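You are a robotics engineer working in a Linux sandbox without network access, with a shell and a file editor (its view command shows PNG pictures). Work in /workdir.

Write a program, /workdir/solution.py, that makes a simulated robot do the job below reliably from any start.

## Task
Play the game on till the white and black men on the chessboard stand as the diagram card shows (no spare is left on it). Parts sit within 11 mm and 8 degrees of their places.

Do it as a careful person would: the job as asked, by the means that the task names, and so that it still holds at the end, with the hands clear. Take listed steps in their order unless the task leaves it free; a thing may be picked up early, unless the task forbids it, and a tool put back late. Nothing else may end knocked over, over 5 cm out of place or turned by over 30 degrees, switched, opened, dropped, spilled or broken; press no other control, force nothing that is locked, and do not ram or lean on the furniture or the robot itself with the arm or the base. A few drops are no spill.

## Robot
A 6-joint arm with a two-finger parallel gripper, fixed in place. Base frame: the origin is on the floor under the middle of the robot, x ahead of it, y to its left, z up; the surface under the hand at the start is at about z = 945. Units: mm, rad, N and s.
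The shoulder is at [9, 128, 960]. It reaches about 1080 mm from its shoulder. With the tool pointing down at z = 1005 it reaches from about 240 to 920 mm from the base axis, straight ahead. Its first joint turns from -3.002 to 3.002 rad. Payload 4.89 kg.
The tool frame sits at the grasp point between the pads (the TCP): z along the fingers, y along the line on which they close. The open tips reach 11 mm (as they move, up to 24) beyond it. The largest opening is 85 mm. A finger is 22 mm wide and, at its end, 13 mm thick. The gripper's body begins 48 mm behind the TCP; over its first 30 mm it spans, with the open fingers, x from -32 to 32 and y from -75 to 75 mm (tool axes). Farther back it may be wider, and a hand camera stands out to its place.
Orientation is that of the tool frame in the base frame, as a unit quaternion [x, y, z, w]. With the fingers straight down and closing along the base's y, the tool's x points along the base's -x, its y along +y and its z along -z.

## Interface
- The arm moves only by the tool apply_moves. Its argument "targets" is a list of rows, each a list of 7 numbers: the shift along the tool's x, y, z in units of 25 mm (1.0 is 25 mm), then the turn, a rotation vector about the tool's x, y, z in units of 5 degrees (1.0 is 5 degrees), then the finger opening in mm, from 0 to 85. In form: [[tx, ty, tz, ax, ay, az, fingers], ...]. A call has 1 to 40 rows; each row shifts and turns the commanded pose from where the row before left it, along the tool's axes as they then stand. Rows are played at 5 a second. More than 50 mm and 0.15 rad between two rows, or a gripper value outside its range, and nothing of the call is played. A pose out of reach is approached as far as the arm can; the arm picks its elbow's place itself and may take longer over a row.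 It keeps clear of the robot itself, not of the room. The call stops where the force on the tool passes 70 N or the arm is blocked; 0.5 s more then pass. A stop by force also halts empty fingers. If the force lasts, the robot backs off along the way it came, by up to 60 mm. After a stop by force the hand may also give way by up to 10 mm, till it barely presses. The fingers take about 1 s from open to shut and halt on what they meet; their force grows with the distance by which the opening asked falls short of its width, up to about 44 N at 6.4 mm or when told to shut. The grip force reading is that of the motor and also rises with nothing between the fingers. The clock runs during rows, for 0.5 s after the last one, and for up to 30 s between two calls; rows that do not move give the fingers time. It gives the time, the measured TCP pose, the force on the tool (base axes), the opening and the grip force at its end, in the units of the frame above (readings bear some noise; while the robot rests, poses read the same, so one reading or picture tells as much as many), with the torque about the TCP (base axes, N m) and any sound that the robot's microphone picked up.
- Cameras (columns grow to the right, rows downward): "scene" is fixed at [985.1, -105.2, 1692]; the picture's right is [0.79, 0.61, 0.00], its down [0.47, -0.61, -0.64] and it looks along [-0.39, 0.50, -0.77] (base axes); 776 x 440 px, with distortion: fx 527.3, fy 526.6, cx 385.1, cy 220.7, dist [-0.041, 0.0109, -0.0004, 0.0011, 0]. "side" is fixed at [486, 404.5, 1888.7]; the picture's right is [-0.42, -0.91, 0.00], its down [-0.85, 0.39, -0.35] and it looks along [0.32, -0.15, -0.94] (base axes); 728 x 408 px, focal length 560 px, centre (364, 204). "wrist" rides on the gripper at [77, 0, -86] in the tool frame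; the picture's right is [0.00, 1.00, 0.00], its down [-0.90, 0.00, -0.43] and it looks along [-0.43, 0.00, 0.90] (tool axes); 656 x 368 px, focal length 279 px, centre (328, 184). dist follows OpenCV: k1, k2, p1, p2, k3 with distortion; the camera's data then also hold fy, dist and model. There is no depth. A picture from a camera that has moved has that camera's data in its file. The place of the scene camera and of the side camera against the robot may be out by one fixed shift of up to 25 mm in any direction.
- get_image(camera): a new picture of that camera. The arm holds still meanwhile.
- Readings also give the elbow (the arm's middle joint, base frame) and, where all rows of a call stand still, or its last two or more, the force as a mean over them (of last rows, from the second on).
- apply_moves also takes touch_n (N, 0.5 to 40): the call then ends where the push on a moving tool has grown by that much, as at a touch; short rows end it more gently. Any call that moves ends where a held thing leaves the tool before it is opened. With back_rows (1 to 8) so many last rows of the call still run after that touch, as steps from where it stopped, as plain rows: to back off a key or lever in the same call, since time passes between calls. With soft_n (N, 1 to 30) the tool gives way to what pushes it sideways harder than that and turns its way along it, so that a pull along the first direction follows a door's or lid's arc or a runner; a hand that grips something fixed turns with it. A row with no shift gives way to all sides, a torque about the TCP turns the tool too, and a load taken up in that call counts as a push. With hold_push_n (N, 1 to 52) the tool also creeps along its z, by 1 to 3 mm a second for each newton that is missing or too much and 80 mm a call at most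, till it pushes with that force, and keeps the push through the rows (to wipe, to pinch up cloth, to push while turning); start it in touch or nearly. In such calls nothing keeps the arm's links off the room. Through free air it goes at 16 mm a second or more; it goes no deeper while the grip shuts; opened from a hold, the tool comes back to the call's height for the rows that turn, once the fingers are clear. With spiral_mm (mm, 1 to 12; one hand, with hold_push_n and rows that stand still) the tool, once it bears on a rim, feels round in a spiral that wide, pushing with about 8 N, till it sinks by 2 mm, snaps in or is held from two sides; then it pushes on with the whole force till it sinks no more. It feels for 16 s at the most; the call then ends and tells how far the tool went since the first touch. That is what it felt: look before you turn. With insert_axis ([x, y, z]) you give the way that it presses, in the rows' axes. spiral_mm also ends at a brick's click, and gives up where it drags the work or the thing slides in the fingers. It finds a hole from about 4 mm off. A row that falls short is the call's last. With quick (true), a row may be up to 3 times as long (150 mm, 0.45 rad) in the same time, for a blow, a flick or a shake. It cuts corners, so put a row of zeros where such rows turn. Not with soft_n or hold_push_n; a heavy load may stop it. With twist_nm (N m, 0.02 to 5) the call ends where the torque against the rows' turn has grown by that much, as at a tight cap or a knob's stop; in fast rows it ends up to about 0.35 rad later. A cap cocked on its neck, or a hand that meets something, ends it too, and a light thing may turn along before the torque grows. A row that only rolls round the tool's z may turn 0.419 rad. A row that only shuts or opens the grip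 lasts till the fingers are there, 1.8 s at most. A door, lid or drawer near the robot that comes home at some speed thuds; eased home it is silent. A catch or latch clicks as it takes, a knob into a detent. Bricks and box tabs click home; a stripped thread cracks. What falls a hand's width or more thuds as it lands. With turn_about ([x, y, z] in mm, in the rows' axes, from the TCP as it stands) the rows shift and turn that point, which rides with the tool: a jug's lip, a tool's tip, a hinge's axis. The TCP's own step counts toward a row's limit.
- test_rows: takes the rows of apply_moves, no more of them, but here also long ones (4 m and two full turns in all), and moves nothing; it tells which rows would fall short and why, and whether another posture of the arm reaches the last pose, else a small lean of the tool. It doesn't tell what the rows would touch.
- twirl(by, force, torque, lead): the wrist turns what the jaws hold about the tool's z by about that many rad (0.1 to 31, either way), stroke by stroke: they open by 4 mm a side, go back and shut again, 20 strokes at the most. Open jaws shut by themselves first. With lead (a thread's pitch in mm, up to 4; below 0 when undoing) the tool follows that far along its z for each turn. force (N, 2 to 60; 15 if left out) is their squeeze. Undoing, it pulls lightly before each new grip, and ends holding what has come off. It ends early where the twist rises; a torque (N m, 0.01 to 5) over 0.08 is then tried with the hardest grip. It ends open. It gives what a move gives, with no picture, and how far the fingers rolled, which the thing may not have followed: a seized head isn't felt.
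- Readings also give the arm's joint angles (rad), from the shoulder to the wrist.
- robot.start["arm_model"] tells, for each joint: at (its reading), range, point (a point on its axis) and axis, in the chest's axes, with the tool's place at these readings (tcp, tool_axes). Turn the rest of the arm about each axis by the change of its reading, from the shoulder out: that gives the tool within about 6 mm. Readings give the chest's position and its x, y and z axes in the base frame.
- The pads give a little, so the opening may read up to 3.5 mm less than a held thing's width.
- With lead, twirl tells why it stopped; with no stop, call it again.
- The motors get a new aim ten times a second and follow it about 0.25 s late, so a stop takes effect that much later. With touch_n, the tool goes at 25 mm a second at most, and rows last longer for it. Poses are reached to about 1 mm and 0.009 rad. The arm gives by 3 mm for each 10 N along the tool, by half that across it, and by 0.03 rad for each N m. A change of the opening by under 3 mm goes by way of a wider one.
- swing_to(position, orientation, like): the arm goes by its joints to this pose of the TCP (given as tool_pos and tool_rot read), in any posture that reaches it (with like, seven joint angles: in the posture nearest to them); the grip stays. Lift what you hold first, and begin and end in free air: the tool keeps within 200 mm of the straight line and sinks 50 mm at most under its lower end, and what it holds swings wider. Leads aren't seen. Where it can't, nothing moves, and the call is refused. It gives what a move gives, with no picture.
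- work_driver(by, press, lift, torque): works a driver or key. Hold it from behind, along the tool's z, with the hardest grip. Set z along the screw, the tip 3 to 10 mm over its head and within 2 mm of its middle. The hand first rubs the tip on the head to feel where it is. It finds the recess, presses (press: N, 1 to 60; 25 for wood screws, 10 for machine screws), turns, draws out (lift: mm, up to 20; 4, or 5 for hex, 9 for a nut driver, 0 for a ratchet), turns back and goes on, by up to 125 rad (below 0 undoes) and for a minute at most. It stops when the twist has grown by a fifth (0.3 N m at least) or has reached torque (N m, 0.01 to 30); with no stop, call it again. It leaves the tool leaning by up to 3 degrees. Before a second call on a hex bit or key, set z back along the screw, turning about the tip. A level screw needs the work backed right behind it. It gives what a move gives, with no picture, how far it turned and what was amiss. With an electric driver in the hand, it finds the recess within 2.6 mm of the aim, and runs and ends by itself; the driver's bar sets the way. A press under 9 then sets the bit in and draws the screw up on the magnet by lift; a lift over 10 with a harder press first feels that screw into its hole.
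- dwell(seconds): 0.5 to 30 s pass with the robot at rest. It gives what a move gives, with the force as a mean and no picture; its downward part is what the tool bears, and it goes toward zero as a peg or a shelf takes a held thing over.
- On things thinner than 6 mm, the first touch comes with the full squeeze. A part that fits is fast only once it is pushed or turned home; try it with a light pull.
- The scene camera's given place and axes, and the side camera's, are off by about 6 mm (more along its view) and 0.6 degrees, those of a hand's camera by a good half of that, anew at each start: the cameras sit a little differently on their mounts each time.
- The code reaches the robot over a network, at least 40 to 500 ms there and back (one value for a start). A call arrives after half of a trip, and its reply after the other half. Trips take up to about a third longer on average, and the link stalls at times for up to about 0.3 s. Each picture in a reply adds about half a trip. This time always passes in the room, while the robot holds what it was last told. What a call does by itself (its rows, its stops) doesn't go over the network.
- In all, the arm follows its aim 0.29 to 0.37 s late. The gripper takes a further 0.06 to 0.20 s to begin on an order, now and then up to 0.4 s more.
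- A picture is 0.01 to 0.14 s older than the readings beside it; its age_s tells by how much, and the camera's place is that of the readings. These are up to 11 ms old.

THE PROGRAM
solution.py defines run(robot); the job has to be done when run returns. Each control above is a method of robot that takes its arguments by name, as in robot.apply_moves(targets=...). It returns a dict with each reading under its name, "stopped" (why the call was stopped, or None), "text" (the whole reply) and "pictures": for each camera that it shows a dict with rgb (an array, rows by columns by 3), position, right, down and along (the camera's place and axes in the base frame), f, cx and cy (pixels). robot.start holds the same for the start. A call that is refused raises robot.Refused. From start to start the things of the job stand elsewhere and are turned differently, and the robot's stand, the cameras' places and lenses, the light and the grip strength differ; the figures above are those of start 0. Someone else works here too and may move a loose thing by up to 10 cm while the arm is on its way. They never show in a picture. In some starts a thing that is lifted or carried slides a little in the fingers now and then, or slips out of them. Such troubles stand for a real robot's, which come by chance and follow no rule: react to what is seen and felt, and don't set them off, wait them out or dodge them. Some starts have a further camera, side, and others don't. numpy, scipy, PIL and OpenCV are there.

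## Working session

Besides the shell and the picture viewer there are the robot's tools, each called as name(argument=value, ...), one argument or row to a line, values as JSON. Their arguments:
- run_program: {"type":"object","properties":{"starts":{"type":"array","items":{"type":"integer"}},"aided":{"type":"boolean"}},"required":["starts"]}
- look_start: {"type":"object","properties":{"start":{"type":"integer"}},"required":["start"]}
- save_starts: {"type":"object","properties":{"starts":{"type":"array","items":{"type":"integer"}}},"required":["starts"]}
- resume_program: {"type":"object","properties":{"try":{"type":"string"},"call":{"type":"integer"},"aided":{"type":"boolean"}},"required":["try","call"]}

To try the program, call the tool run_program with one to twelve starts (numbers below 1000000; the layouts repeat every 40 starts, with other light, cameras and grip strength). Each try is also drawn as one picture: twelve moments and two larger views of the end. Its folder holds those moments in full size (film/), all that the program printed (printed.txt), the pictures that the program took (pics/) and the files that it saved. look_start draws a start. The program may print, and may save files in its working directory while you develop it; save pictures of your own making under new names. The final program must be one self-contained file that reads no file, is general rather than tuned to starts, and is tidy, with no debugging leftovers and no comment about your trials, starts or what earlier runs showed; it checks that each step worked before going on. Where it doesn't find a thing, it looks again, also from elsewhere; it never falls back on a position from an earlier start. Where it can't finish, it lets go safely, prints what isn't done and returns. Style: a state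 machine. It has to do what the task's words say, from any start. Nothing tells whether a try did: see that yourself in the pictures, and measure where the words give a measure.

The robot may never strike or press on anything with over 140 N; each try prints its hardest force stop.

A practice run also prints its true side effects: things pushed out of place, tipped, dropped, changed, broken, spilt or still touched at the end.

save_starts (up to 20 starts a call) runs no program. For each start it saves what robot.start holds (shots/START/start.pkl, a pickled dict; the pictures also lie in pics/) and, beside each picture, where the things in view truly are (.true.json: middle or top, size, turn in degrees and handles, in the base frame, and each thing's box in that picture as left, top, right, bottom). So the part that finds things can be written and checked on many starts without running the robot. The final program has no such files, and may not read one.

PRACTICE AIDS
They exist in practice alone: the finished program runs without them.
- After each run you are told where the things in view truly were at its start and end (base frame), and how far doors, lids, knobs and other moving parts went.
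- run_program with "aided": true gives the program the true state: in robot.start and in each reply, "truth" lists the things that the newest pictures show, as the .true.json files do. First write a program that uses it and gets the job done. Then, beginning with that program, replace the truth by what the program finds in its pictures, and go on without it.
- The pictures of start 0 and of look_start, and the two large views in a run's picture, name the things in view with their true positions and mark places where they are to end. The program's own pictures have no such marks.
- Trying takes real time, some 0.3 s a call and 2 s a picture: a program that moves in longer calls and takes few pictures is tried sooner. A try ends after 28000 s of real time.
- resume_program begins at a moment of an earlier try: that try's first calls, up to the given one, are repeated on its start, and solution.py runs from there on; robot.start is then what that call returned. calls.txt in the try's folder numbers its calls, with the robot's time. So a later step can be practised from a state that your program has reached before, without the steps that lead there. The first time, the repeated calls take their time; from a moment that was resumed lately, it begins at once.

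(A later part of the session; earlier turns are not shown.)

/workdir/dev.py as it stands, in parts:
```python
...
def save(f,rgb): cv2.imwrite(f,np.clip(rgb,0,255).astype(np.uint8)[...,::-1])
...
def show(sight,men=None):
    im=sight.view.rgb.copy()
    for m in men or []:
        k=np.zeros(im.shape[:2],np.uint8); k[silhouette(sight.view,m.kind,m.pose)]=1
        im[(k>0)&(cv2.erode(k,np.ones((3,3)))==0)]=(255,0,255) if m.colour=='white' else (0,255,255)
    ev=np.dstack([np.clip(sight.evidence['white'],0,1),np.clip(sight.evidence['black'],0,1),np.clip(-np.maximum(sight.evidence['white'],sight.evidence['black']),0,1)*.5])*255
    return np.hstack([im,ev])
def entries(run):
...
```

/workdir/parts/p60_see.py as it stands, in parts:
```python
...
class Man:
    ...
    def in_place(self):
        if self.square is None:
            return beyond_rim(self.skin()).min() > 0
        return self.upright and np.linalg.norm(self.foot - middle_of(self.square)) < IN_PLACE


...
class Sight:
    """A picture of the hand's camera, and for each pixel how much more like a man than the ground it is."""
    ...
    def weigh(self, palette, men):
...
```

run_program(
  starts=[0,1,2,3,4,5],
  aided=true,
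)

```text
start 0: the program ran to its end; ended at 374 s after 124 calls; force stops 0; side effects: none; picture: runs/014_start0/film.png
truly, at the start (base frame, mm): chess rook middle [552.0, 254.0, 999.0], turned -163.0 degrees; chess knight middle [579.0, 230.0, 1001.0], turned 105.0 degrees; chess bishop middle [609.0, 200.0, 1002.0], turned 136.0 degrees; chess queen middle [637.0, 174.0, 1006.0], turned -141.0 degrees; chess king middle [665.0, 147.0, 1011.0], turned -92.0 degrees; chess bishop middle [693.0, 119.0, 1002.0], turned 36.0 degrees; chess rook middle [749.0, 65.0, 999.0], turned -115.0 degrees; chess pawn middle [580.0, 284.0, 993.0], turned -119.0 degrees; chess pawn middle [608.0, 255.0, 993.0], turned 139.0 degrees; chess pawn middle [636.0, 228.0, 993.0], turned -47.0 degrees; chess pawn middle [722.0, 146.0, 993.0], turned 146.0 degrees; chess pawn middle [747.0, 120.0, 993.0], turned 45.0 degrees; chess pawn middle [777.0, 92.0, 993.0], turned -180.0 degrees; chess knight middle [749.0, 174.0, 1001.0], turned 15.0 degrees; chess pawn middle [719.0, 257.0, 993.0], turned -71.0 degrees; chess pawn middle [747.0, 229.0, 993.0], turned 13.0 degrees
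truly, at the end (base frame, mm): chess rook middle [552.0, 254.0, 999.0], turned -163.0 degrees; chess knight middle [663.0, 258.0, 1001.0], turned 105.0 degrees; chess bishop middle [609.0, 200.0, 1002.0], turned 136.0 degrees; chess queen middle [636.0, 174.0, 1006.0], turned -141.0 degrees; chess king middle [720.0, 93.0, 1011.0], turned -92.0 degrees; chess bishop middle [693.0, 173.0, 1002.0], turned 33.0 degrees; chess rook middle [695.0, 118.0, 999.0], turned -115.0 degrees; chess pawn middle [580.0, 284.0, 993.0], turned -119.0 degrees; chess pawn middle [608.0, 255.0, 993.0], turned 139.0 degrees; chess pawn middle [636.0, 228.0, 993.0], turned -47.0 degrees; chess pawn middle [722.0, 146.0, 993.0], turned 146.0 degrees; chess pawn middle [747.0, 120.0, 993.0], turned 45.0 degrees; chess pawn middle [777.0, 92.0, 993.0], turned -180.0 degrees; chess knight middle [749.0, 174.0, 1001.0], turned 15.0 degrees; chess pawn middle [719.0, 257.0, 993.0], turned -71.0 degrees; chess pawn middle [747.0, 229.0, 993.0], turned 13.0 degrees
Setback: the white bishop for e2 is not in the fingers as he should be.

start 1: the program ran to its end; ended at 2044 s after 593 calls; force stops 0; side effects: none; picture: runs/014_start1/film.png
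truly, at the start (base frame, mm): chess rook middle [481.0, 113.0, 999.0], turned -163.0 degrees; chess knight middle [508.0, 88.0, 1001.0], turned 105.0 degrees; chess bishop middle [539.0, 58.0, 1002.0], turned 136.0 degrees; chess queen middle [566.0, 32.0, 1006.0], turned -141.0 degrees; chess king middle [594.0, 6.0, 1011.0], turned -92.0 degrees; chess bishop middle [622.0, -22.0, 1002.0], turned 36.0 degrees; chess rook middle [678.0, -76.0, 999.0], turned -115.0 degrees; chess pawn middle [509.0, 143.0, 993.0], turned -119.0 degrees; chess pawn middle [538.0, 113.0, 993.0], turned 139.0 degrees; chess pawn middle [565.0, 87.0, 993.0], turned -47.0 degrees; chess pawn middle [651.0, 4.0, 993.0], turned 146.0 degrees; chess pawn middle [677.0, -22.0, 993.0], turned 45.0 degrees; chess pawn middle [706.0, -49.0, 993.0], turned -180.0 degrees; chess knight middle [678.0, 33.0, 1001.0], turned 15.0 degrees; chess pawn middle [649.0, 116.0, 993.0], turned -71.0 degrees; chess pawn middle [676.0, 88.0, 993.0], turned 13.0 degrees
truly, at the end (base frame, mm): chess rook middle [481.0, 113.0, 999.0], turned -163.0 degrees; chess knight middle [520.0, 340.0, 955.0], turned -146.0 degrees; chess bishop middle [539.0, 58.0, 1002.0], turned 136.0 degrees; chess queen middle [566.0, 32.0, 1006.0], turned -141.0 degrees; chess king middle [594.0, 6.0, 1011.0], turned -92.0 degrees; chess bishop middle [622.0, -22.0, 1002.0], turned 36.0 degrees; chess rook middle [678.0, -76.0, 999.0], turned -115.0 degrees; chess pawn middle [487.0, 210.0, 964.0], turned 163.0 degrees; chess pawn middle [770.0, 25.0, 993.0], turned 137.0 degrees; chess pawn middle [565.0, 87.0, 993.0], turned -47.0 degrees; chess pawn middle [651.0, 4.0, 993.0], turned 146.0 degrees; chess pawn middle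 [677.0, -22.0, 993.0], turned 45.0 degrees; chess pawn middle [706.0, -49.0, 993.0], turned -180.0 degrees; chess knight middle [678.0, 33.0, 1001.0], turned 15.0 degrees; chess pawn middle [649.0, 116.0, 993.0], turned -71.0 degrees; chess pawn middle [676.0, 88.0, 993.0], turned 13.0 degrees
Setback: the white knight for c3 is not in the fingers as he should be.
Setback: the white pawn for a2 has shifted.
Setback: the white pawn for a2 has shifted.
Setback: the white pawn for a2 has shifted.
Setback: the white pawn for a2 has shifted.
Setback: the white pawn for a2 has shifted.
Setback: the white pawn for a2 has shifted.
Setback: the white pawn for a2 has shifted.
Setback: the white pawn for a2 has shifted.
Setback: the white pawn for a2 has shifted.
Setback: the white pawn for a2 has shifted.
Setback: the white pawn for a2 has shifted.
Setback: the white pawn for a2 has shifted.
Setback: the white pawn for a2 has shifted.
Setback: the white pawn for a2 has shifted.
Setback: the white pawn for a2 has shifted.
Setback: the white pawn for a2 has shifted.
Setback: the white pawn for a2 has shifted.
Setback: the white pawn for a2 has shifted.
Setback: the white pawn for a2 has shifted.
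Setback: the white pawn for a2 has shifted.
Setback: the white pawn for a2 has shifted.
Setback: the white pawn for a2 has shifted.
Setback: the white pawn for a2 has shifted.
Setback: the white pawn for a2 has shifted.
Not done: the white pawn for a2 is not in his place; the white pawn for b2 is not in his place; the white knight for c3 is not in his place; e7-e6 was not played; f1-e2 was not played; f8-e7 was not played; e1-g1 was not played; h1-f1 was not played; a7-a6 was not played.

start 2: the program ran to its end; ended at 387 s after 127 calls; force stops 0; side effects: none; picture: runs/014_start2/film.png
truly, at the start (base frame, mm): chess rook middle [446.0, 219.0, 999.0], turned -163.0 degrees; chess knight middle [473.0, 194.0, 1001.0], turned 105.0 degrees; chess bishop middle [503.0, 164.0, 1002.0], turned 136.0 degrees; chess queen middle [530.0, 139.0, 1006.0], turned -141.0 degrees; chess king middle [558.0, 112.0, 1011.0], turned -92.0 degrees; chess bishop middle [587.0, 84.0, 1002.0], turned 36.0 degrees; chess rook middle [643.0, 30.0, 999.0], turned -115.0 degrees; chess pawn middle [474.0, 249.0, 993.0], turned -119.0 degrees; chess pawn middle [502.0, 219.0, 993.0], turned 139.0 degrees; chess pawn middle [530.0, 193.0, 993.0], turned -47.0 degrees; chess pawn middle [616.0, 110.0, 993.0], turned 146.0 degrees; chess pawn middle [641.0, 84.0, 993.0], turned 45.0 degrees; chess pawn middle [670.0, 57.0, 993.0], turned -180.0 degrees; chess knight middle [643.0, 139.0, 1001.0], turned 15.0 degrees; chess pawn middle [613.0, 222.0, 993.0], turned -71.0 degrees; chess pawn middle [641.0, 194.0, 993.0], turned 13.0 degrees
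truly, at the end (base frame, mm): chess rook middle [737.0, 134.0, 999.0], turned -163.0 degrees; chess knight middle [446.0, 251.0, 975.0], turned 51.0 degrees; chess bishop middle [503.0, 164.0, 1002.0], turned 136.0 degrees; chess queen middle [530.0, 139.0, 1006.0], turned -141.0 degrees; chess king middle [558.0, 112.0, 1011.0], turned -92.0 degrees; chess bishop middle [587.0, 84.0, 1002.0], turned 36.0 degrees; chess rook middle [643.0, 30.0, 999.0], turned -115.0 degrees; chess pawn middle [478.0, 255.0, 993.0], turned -117.0 degrees; chess pawn middle [502.0, 219.0, 993.0], turned 139.0 degrees; chess pawn middle [530.0, 193.0, 993.0], turned -47.0 degrees; chess pawn middle [616.0, 110.0, 993.0], turned 146.0 degrees; chess pawn middle [641.0, 84.0, 993.0], turned 45.0 degrees; chess pawn middle [670.0, 57.0, 993.0], turned -180.0 degrees; chess knight middle [643.0, 139.0, 1001.0], turned 15.0 degrees; chess pawn middle [613.0, 222.0, 993.0], turned -71.0 degrees; chess pawn middle [641.0, 194.0, 993.0], turned 13.0 degrees
Setback: the white knight for c3 is not in the fingers as he should be.
Setback: the white pawn for a2 is not in the fingers as he should be.
Not done: the white rook for a1 is not in his place; the white pawn for a2 is not in his place; the white knight for c3 is not in his place; e7-e6 was not played; f1-e2 was not played; f8-e7 was not played; e1-g1 was not played; h1-f1 was not played; a7-a6 was not played.

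start 3: the program ran to its end; ended at 550 s after 186 calls; force stops 0; side effects: white knight b on the floor; picture: runs/014_start3/film.png
truly, at the start (base frame, mm): chess rook middle [552.0, 113.0, 999.0], turned -163.0 degrees; chess knight middle [579.0, 88.0, 1001.0], turned 105.0 degrees; chess bishop middle [609.0, 58.0, 1002.0], turned 136.0 degrees; chess queen middle [637.0, 32.0, 1006.0], turned -141.0 degrees; chess king middle [665.0, 6.0, 1011.0], turned -92.0 degrees; chess bishop middle [693.0, -22.0, 1002.0], turned 36.0 degrees; chess rook middle [749.0, -76.0, 999.0], turned -115.0 degrees; chess pawn middle [580.0, 143.0, 993.0], turned -119.0 degrees; chess pawn middle [608.0, 113.0, 993.0], turned 139.0 degrees; chess pawn middle [636.0, 87.0, 993.0], turned -47.0 degrees; chess pawn middle [722.0, 4.0, 993.0], turned 146.0 degrees; chess pawn middle [747.0, -22.0, 993.0], turned 45.0 degrees; chess pawn middle [777.0, -49.0, 993.0], turned -180.0 degrees; chess knight middle [749.0, 33.0, 1001.0], turned 15.0 degrees; chess pawn middle [719.0, 116.0, 993.0], turned -71.0 degrees; chess pawn middle [747.0, 88.0, 993.0], turned 13.0 degrees
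truly, at the end (base frame, mm): chess rook middle [552.0, 113.0, 999.0], turned -163.0 degrees; chess knight middle [400.0, -180.0, 10.0], turned -121.0 degrees; chess bishop middle [609.0, 58.0, 1002.0], turned 136.0 degrees; chess queen middle [637.0, 32.0, 1006.0], turned -141.0 degrees; chess king middle [720.0, -50.0, 1011.0], turned -92.0 degrees; chess bishop middle [692.0, 33.0, 1002.0], turned 36.0 degrees; chess rook middle [694.0, -22.0, 999.0], turned -118.0 degrees; chess pawn middle [580.0, 143.0, 993.0], turned -119.0 degrees; chess pawn middle [610.0, 115.0, 993.0], turned 139.0 degrees; chess pawn middle [636.0, 87.0, 993.0], turned -47.0 degrees; chess pawn middle [722.0, 4.0, 993.0], turned 146.0 degrees; chess pawn middle [747.0, -22.0, 993.0], turned 45.0 degrees; chess pawn middle [777.0, -49.0, 993.0], turned -180.0 degrees; chess knight middle [749.0, 33.0, 1001.0], turned 15.0 degrees; chess pawn middle [719.0, 116.0, 993.0], turned -71.0 degrees; chess pawn middle [747.0, 88.0, 993.0], turned 13.0 degrees
Setback: the white knight for c3 is not in the fingers as he should be.
Not done: the white knight for c3 was not found.

start 4: the program ran to its end; ended at 515 s after 186 calls; force stops 0; side effects: none; picture: runs/014_start4/film.png
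truly, at the start (base frame, mm): chess rook middle [517.0, 149.0, 999.0], turned -163.0 degrees; chess knight middle [543.0, 124.0, 1001.0], turned 105.0 degrees; chess bishop middle [574.0, 94.0, 1002.0], turned 136.0 degrees; chess queen middle [601.0, 68.0, 1006.0], turned -141.0 degrees; chess king middle [629.0, 42.0, 1011.0], turned -92.0 degrees; chess bishop middle [658.0, 13.0, 1002.0], turned 36.0 degrees; chess rook middle [713.0, -41.0, 999.0], turned -115.0 degrees; chess pawn middle [544.0, 178.0, 993.0], turned -119.0 degrees; chess pawn middle [573.0, 149.0, 993.0], turned 139.0 degrees; chess pawn middle [601.0, 122.0, 993.0], turned -47.0 degrees; chess pawn middle [686.0, 40.0, 993.0], turned 146.0 degrees; chess pawn middle [712.0, 14.0, 993.0], turned 45.0 degrees; chess pawn middle [741.0, -13.0, 993.0], turned -180.0 degrees; chess knight middle [714.0, 69.0, 1001.0], turned 15.0 degrees; chess pawn middle [684.0, 152.0, 993.0], turned -71.0 degrees; chess pawn middle [711.0, 123.0, 993.0], turned 13.0 degrees
truly, at the end (base frame, mm): chess rook middle [517.0, 149.0, 999.0], turned -163.0 degrees; chess knight middle [626.0, 154.0, 1001.0], turned 105.0 degrees; chess bishop middle [574.0, 94.0, 1002.0], turned 136.0 degrees; chess queen middle [601.0, 68.0, 1006.0], turned -141.0 degrees; chess king middle [685.0, -14.0, 1011.0], turned -92.0 degrees; chess bishop middle [657.0, 68.0, 1002.0], turned 36.0 degrees; chess rook middle [658.0, 13.0, 999.0], turned -115.0 degrees; chess pawn middle [544.0, 178.0, 993.0], turned -119.0 degrees; chess pawn middle [573.0, 149.0, 993.0], turned 139.0 degrees; chess pawn middle [601.0, 122.0, 993.0], turned -47.0 degrees; chess pawn middle [686.0, 40.0, 993.0], turned 146.0 degrees; chess pawn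 middle [712.0, 14.0, 993.0], turned 45.0 degrees; chess pawn middle [741.0, -13.0, 993.0], turned -180.0 degrees; chess knight middle [714.0, 69.0, 1001.0], turned 15.0 degrees; chess pawn middle [684.0, 152.0, 993.0], turned -71.0 degrees; chess pawn middle [711.0, 123.0, 993.0], turned 13.0 degrees
Setback: the black knight for f6 is not in the fingers as he should be.
Not done: the black knight for f6 was not found.

start 5: the program ran to its end; ended at 351 s after 115 calls; force stops 0; side effects: none; picture: runs/014_start5/film.png
truly, at the start (base frame, mm): chess rook middle [517.0, 290.0, 999.0], turned -163.0 degrees; chess knight middle [543.0, 265.0, 1001.0], turned 105.0 degrees; chess bishop middle [574.0, 235.0, 1002.0], turned 136.0 degrees; chess queen middle [601.0, 210.0, 1006.0], turned -141.0 degrees; chess king middle [629.0, 183.0, 1011.0], turned -92.0 degrees; chess bishop middle [658.0, 155.0, 1002.0], turned 36.0 degrees; chess rook middle [713.0, 101.0, 999.0], turned -115.0 degrees; chess pawn middle [544.0, 320.0, 993.0], turned -119.0 degrees; chess pawn middle [573.0, 290.0, 993.0], turned 139.0 degrees; chess pawn middle [601.0, 264.0, 993.0], turned -47.0 degrees; chess pawn middle [686.0, 181.0, 993.0], turned 146.0 degrees; chess pawn middle [712.0, 155.0, 993.0], turned 45.0 degrees; chess pawn middle [741.0, 128.0, 993.0], turned -180.0 degrees; chess knight middle [714.0, 210.0, 1001.0], turned 15.0 degrees; chess pawn middle [684.0, 293.0, 993.0], turned -71.0 degrees; chess pawn middle [711.0, 265.0, 993.0], turned 13.0 degrees
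truly, at the end (base frame, mm): chess rook middle [517.0, 290.0, 999.0], turned -163.0 degrees; chess knight middle [543.0, 265.0, 1001.0], turned 105.0 degrees; chess bishop middle [574.0, 235.0, 1002.0], turned 136.0 degrees; chess queen middle [601.0, 210.0, 1006.0], turned -141.0 degrees; chess king middle [629.0, 183.0, 1011.0], turned -92.0 degrees; chess bishop middle [658.0, 155.0, 1002.0], turned 36.0 degrees; chess rook middle [713.0, 101.0, 999.0], turned -115.0 degrees; chess pawn middle [544.0, 320.0, 993.0], turned -119.0 degrees; chess pawn middle [573.0, 290.0, 993.0], turned 139.0 degrees; chess pawn middle [601.0, 264.0, 993.0], turned -47.0 degrees; chess pawn middle [686.0, 181.0, 993.0], turned 146.0 degrees; chess pawn middle [712.0, 155.0, 993.0], turned 45.0 degrees; chess pawn middle [741.0, 128.0, 993.0], turned -180.0 degrees; chess knight middle [714.0, 210.0, 1001.0], turned 15.0 degrees; chess pawn middle [684.0, 293.0, 993.0], turned -71.0 degrees; chess pawn middle [711.0, 265.0, 993.0], turned 13.0 degrees
Setback: the black knight for f6 is not in the fingers as he should be.
Setback: the black pawn for g7 has shifted.
Not done: the black pawn for g7 is not in his place; the black pawn for h7 is not in his place; the black knight for f6 is not in his place; b1-c3 was not played; e7-e6 was not played; f1-e2 was not played; f8-e7 was not played; e1-g1 was not played; h1-f1 was not played; a7-a6 was not played.
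```

```bash
cd /workdir; cat > brief.sh <<'E'
#!/bin/bash
# brief.sh run [lines]
sed -n '/DELIBERATE/,$p' runs/$1/out.txt | grep -E "^(DELIB|approach|PRINT|  off|  cpu|  placed|Traceback|look_again)|TRUTH|TEXT|Error" | grep -v "^  cpu [4-9]\.\|^  cpu 1[0-9]\." | cut -c1-${3:-260} | head -${2:-30}
E
chmod +x brief.sh; for s in 1 2 4 5; do echo "== $s"; ./brief.sh 014_start$s 16; done
cat > ov.py <<'E'
from dev import *
import sys
def surveys(run):
    es,pal=entries(run); groups=[];cur=[]
    for i,e in enumerate(es):
        if e[1].gap>80: cur.append(i)
        elif cur: groups.append(cur); cur=[]
    if cur: groups.append(cur)
    return es,pal,groups
def overlay(v,b,men,pal):
    s=Sight(v,b).weigh(pal,men); return show(s,men)[:,:656]
if __name__=='__main__':
    ims=[]
    for a in sys.argv[1:]:
        run,i=a.split(':'); es,pal=entries(run); i=int(i)
        n,v,b,men,_,_=es[i]; j=min(i%len(es)+1,len(es)-1); ims.append(overlay(v,b,[m for m in es[j][3] if not m.in_place()],pal))
    if len(ims)%2: ims.append(ims[0]*0)
    save('v/ov.png',np.vstack([np.hstack(ims[k:k+2]) for k in range(0,len(ims),2)]))
E
python ov.py 014_start1:-1 014_start1:-4 014_start2:-1 014_start2:-4 014_start4:-6 014_start4:-5 014_start5:-6 014_start5:-5
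```

```text
== 1
DELIBERATE DROP of the white knight for c3 at [ -97.  -137.6  121.8]
      TRUTH chess knight [509.0, 89.0, 1059.0] [-101.  -135.3   95.3] yaw 105.0 tilt 0 [1021.0, 1098.0]
      TRUTH chess knight [521.0, 137.0, 973.0] [-125.8  -92.5    9.3] yaw 161.0 tilt 98 [953.0, 993.0]
      TRUTH chess pawn [495.0, 196.0, 969.0] [-185.5  -68.1    5.3] yaw 173.0 tilt 110 [942.0, 996.0]
      TRUTH chess pawn [542.0, 111.0, 993.0] [-92.6 -96.6  29.3] yaw 137.0 tilt 0 [963.0, 1023.0]
PRINT Setback: the white knight for c3 is not in the fingers as he should be.
  off ['the white pawn for a2 [-114.5 -111.5   15.1] lying 112', 'the white pawn for b2 [-92.4 -97.    0. ]', 'the white knight for c3 [-107.1 -125.5   15.4] lying 116'] lost []
approach the white pawn for b2 from [-92.4 -97.    0. ] up 1.0 to [132.   0.   0.] up 1.0
      TRUTH chess pawn [541.0, 110.0, 993.0] [-92.8 -97.9  30.4] yaw 137.0 tilt 1 [963.0, 1024.0]
      TRUTH chess pawn [770.0, 24.0, 1023.0] [131.7  -0.7  60.4] yaw 137.0 tilt 1 [992.0, 1053.0]
      TRUTH chess pawn [770.0, 25.0, 993.0] [131.   -0.   30.4] yaw 137.0 tilt 1 [963.0, 1024.0]
      TRUTH chess pawn [770.0, 25.0, 993.0] [131.   -0.   30.4] yaw 137.0 tilt 0 [963.0, 1023.0]
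  placed the white pawn for b2 [229.6  97.    0. ]
approach the white knight for c3 from [-107.1 -125.5   15.4] up -0.1 to [-228.    48.    -2.6] up -0.1
      TRUTH chess knight [520.0, 339.0, 984.0] [-266.9   52.3   21.4] yaw -146.0 tilt 97 [964.0, 1003.0]
      TRUTH chess pawn [487.0, 210.0, 964.0] [-201.1  -63.5    1.4] yaw 163.0 tilt 120 [934.0, 995.0]
== 2
DELIBERATE DROP of the white pawn for a2 at [-137.3  -90.6   74.5]
      TRUTH chess knight [446.0, 251.0, 975.0] [-158.7 -114.4   10.4] yaw 51.0 tilt 97 [951.0, 998.0]
      TRUTH chess pawn [479.0, 254.0, 1007.0] [-137.1  -89.3   42.4] yaw -122.0 tilt 1 [976.0, 1037.0]
      TRUTH chess pawn [478.0, 255.0, 993.0] [-138.5  -89.3   28.4] yaw -117.0 tilt 0 [963.0, 1023.0]
PRINT Setback: the white pawn for a2 is not in the fingers as he should be.
  off ['the white rook for a1 [131.3   2.7   0. ]', 'the white pawn for a2 [-139.   -88.9    0. ]', 'the white knight for c3 [-121.9 -114.9   15.4] lying -178'] lost []
look_again 
  off ['the white rook for a1 [131.3   2.7   0. ]', 'the white pawn for a2 [-139.   -88.9    0. ]', 'the white knight for c3 [-121.9 -114.9   15.4] lying -178'] lost []
look_again 
  off ['the white rook for a1 [131.3   2.7   0. ]', 'the white pawn for a2 [-139.   -88.9    0. ]', 'the white knight for c3 [-121.9 -114.9   15.4] lying -178'] lost []
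look_again 
  off ['the white rook for a1 [131.3   2.7   0. ]', 'the white pawn for a2 [-139.   -88.9    0. ]', 'the white knight for c3 [-121.9 -114.9   15.4] lying -178'] lost []
look_again 
PRINT Not done: the white rook for a1 is not in his place; the white pawn for a2 is not in his place; the white knight for c3 is not in his place; e7-e6 was not played; f1-e2 was not played; f8-e7 was not played; e1-g1 was not played; h1-f1 was not played; a7-
== 4
DELIBERATE DROP of the black knight for f6 at [ 89.5 129.5 150.4]
PRINT Setback: the black knight for f6 is not in the fingers as he should be.
  off [] lost ['the black knight for f6']
look_again 
  off [] lost ['the black knight for f6']
look_again 
  off [] lost ['the black knight for f6']
look_again 
  off [] lost ['the black knight for f6']
approach the white knight for c3 from [ -98.8 -137.3    0. ] up 1.0 to [-58.6 -58.6   0. ] up 1.0
      TRUTH chess knight [543.0, 124.0, 1002.0] [-100.9 -136.6   39.5] yaw 105.0 tilt 0 [963.0, 1040.0]
      TRUTH chess knight [628.0, 153.0, 1031.0] [-59.7 -56.8  68.5] yaw 105.0 tilt 0 [993.0, 1070.0]
      TRUTH chess knight [626.0, 154.0, 1002.0] [-61.8 -57.5  39.5] yaw 105.0 tilt 0 [963.0, 1040.0]
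      TRUTH chess knight [626.0, 154.0, 1001.0] [-61.8 -57.5  38.5] yaw 105.0 tilt 0 [963.0, 1040.0]
  placed the white knight for c3 [-1.3  0.   0. ]
approach the black pawn for e6 from [18.8 97.4  0. ] up 1.0 to [19.5 58.6  0. ] up 1.0
== 5
DELIBERATE DROP of the black knight for f6 at [ 95.8 137.5 151.6]
PRINT Setback: the black knight for f6 is not in the fingers as he should be.
  off ['the black pawn for g7 [90.  96.8  0. ]', 'the black pawn for h7 [138.6  93.8   0. ]', 'the black knight for f6 [110.1 121.3  15.4] lying -85'] lost []
approach the black pawn for g7 from [90.  96.8  0. ] up 1.0 to [-132.  -12.    0.] up 1.0
PRINT Setback: the black pawn for g7 has shifted.
  off ['the black pawn for g7 [87.5 96.8  0. ]', 'the black pawn for h7 [139.8  93.2   0. ]', 'the black knight for f6 [110.1 121.3  15.4] lying -85'] lost []
approach the black pawn for h7 from [139.8  93.2   0. ] up 1.0 to [-132.  -12.    0.] up 1.0
  placed the black pawn for h7 [-267.3 -108.3    0. ]
look_again 
  off ['the black pawn for g7 [87.5 96.8  0. ]', 'the black pawn for h7 [-130.7  -10.7    0. ]', 'the black knight for f6 [106.4 121.   15.4] lying -80'] lost []
look_again 
  off ['the black pawn for g7 [87.5 96.8  0. ]', 'the black pawn for h7 [-130.7  -10.7    0. ]', 'the black knight for f6 [106.4 121.   15.4] lying -80'] lost []
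look_again 
  off ['the black pawn for g7 [87.5 96.8  0. ]', 'the black pawn for h7 [-130.7  -10.7    0. ]', 'the black knight for f6 [107.9 121.2  15.4] lying -83'] lost []
look_again 
PRINT Not done: the black pawn for g7 is not in his place; the black pawn for h7 is not in his place; the black knight for f6 is not in his place; b1-c3 was not played; e7-e6 was not played; f1-e2 was not played; f8-e7 was not played; e1-g1 was not played; h1-
```

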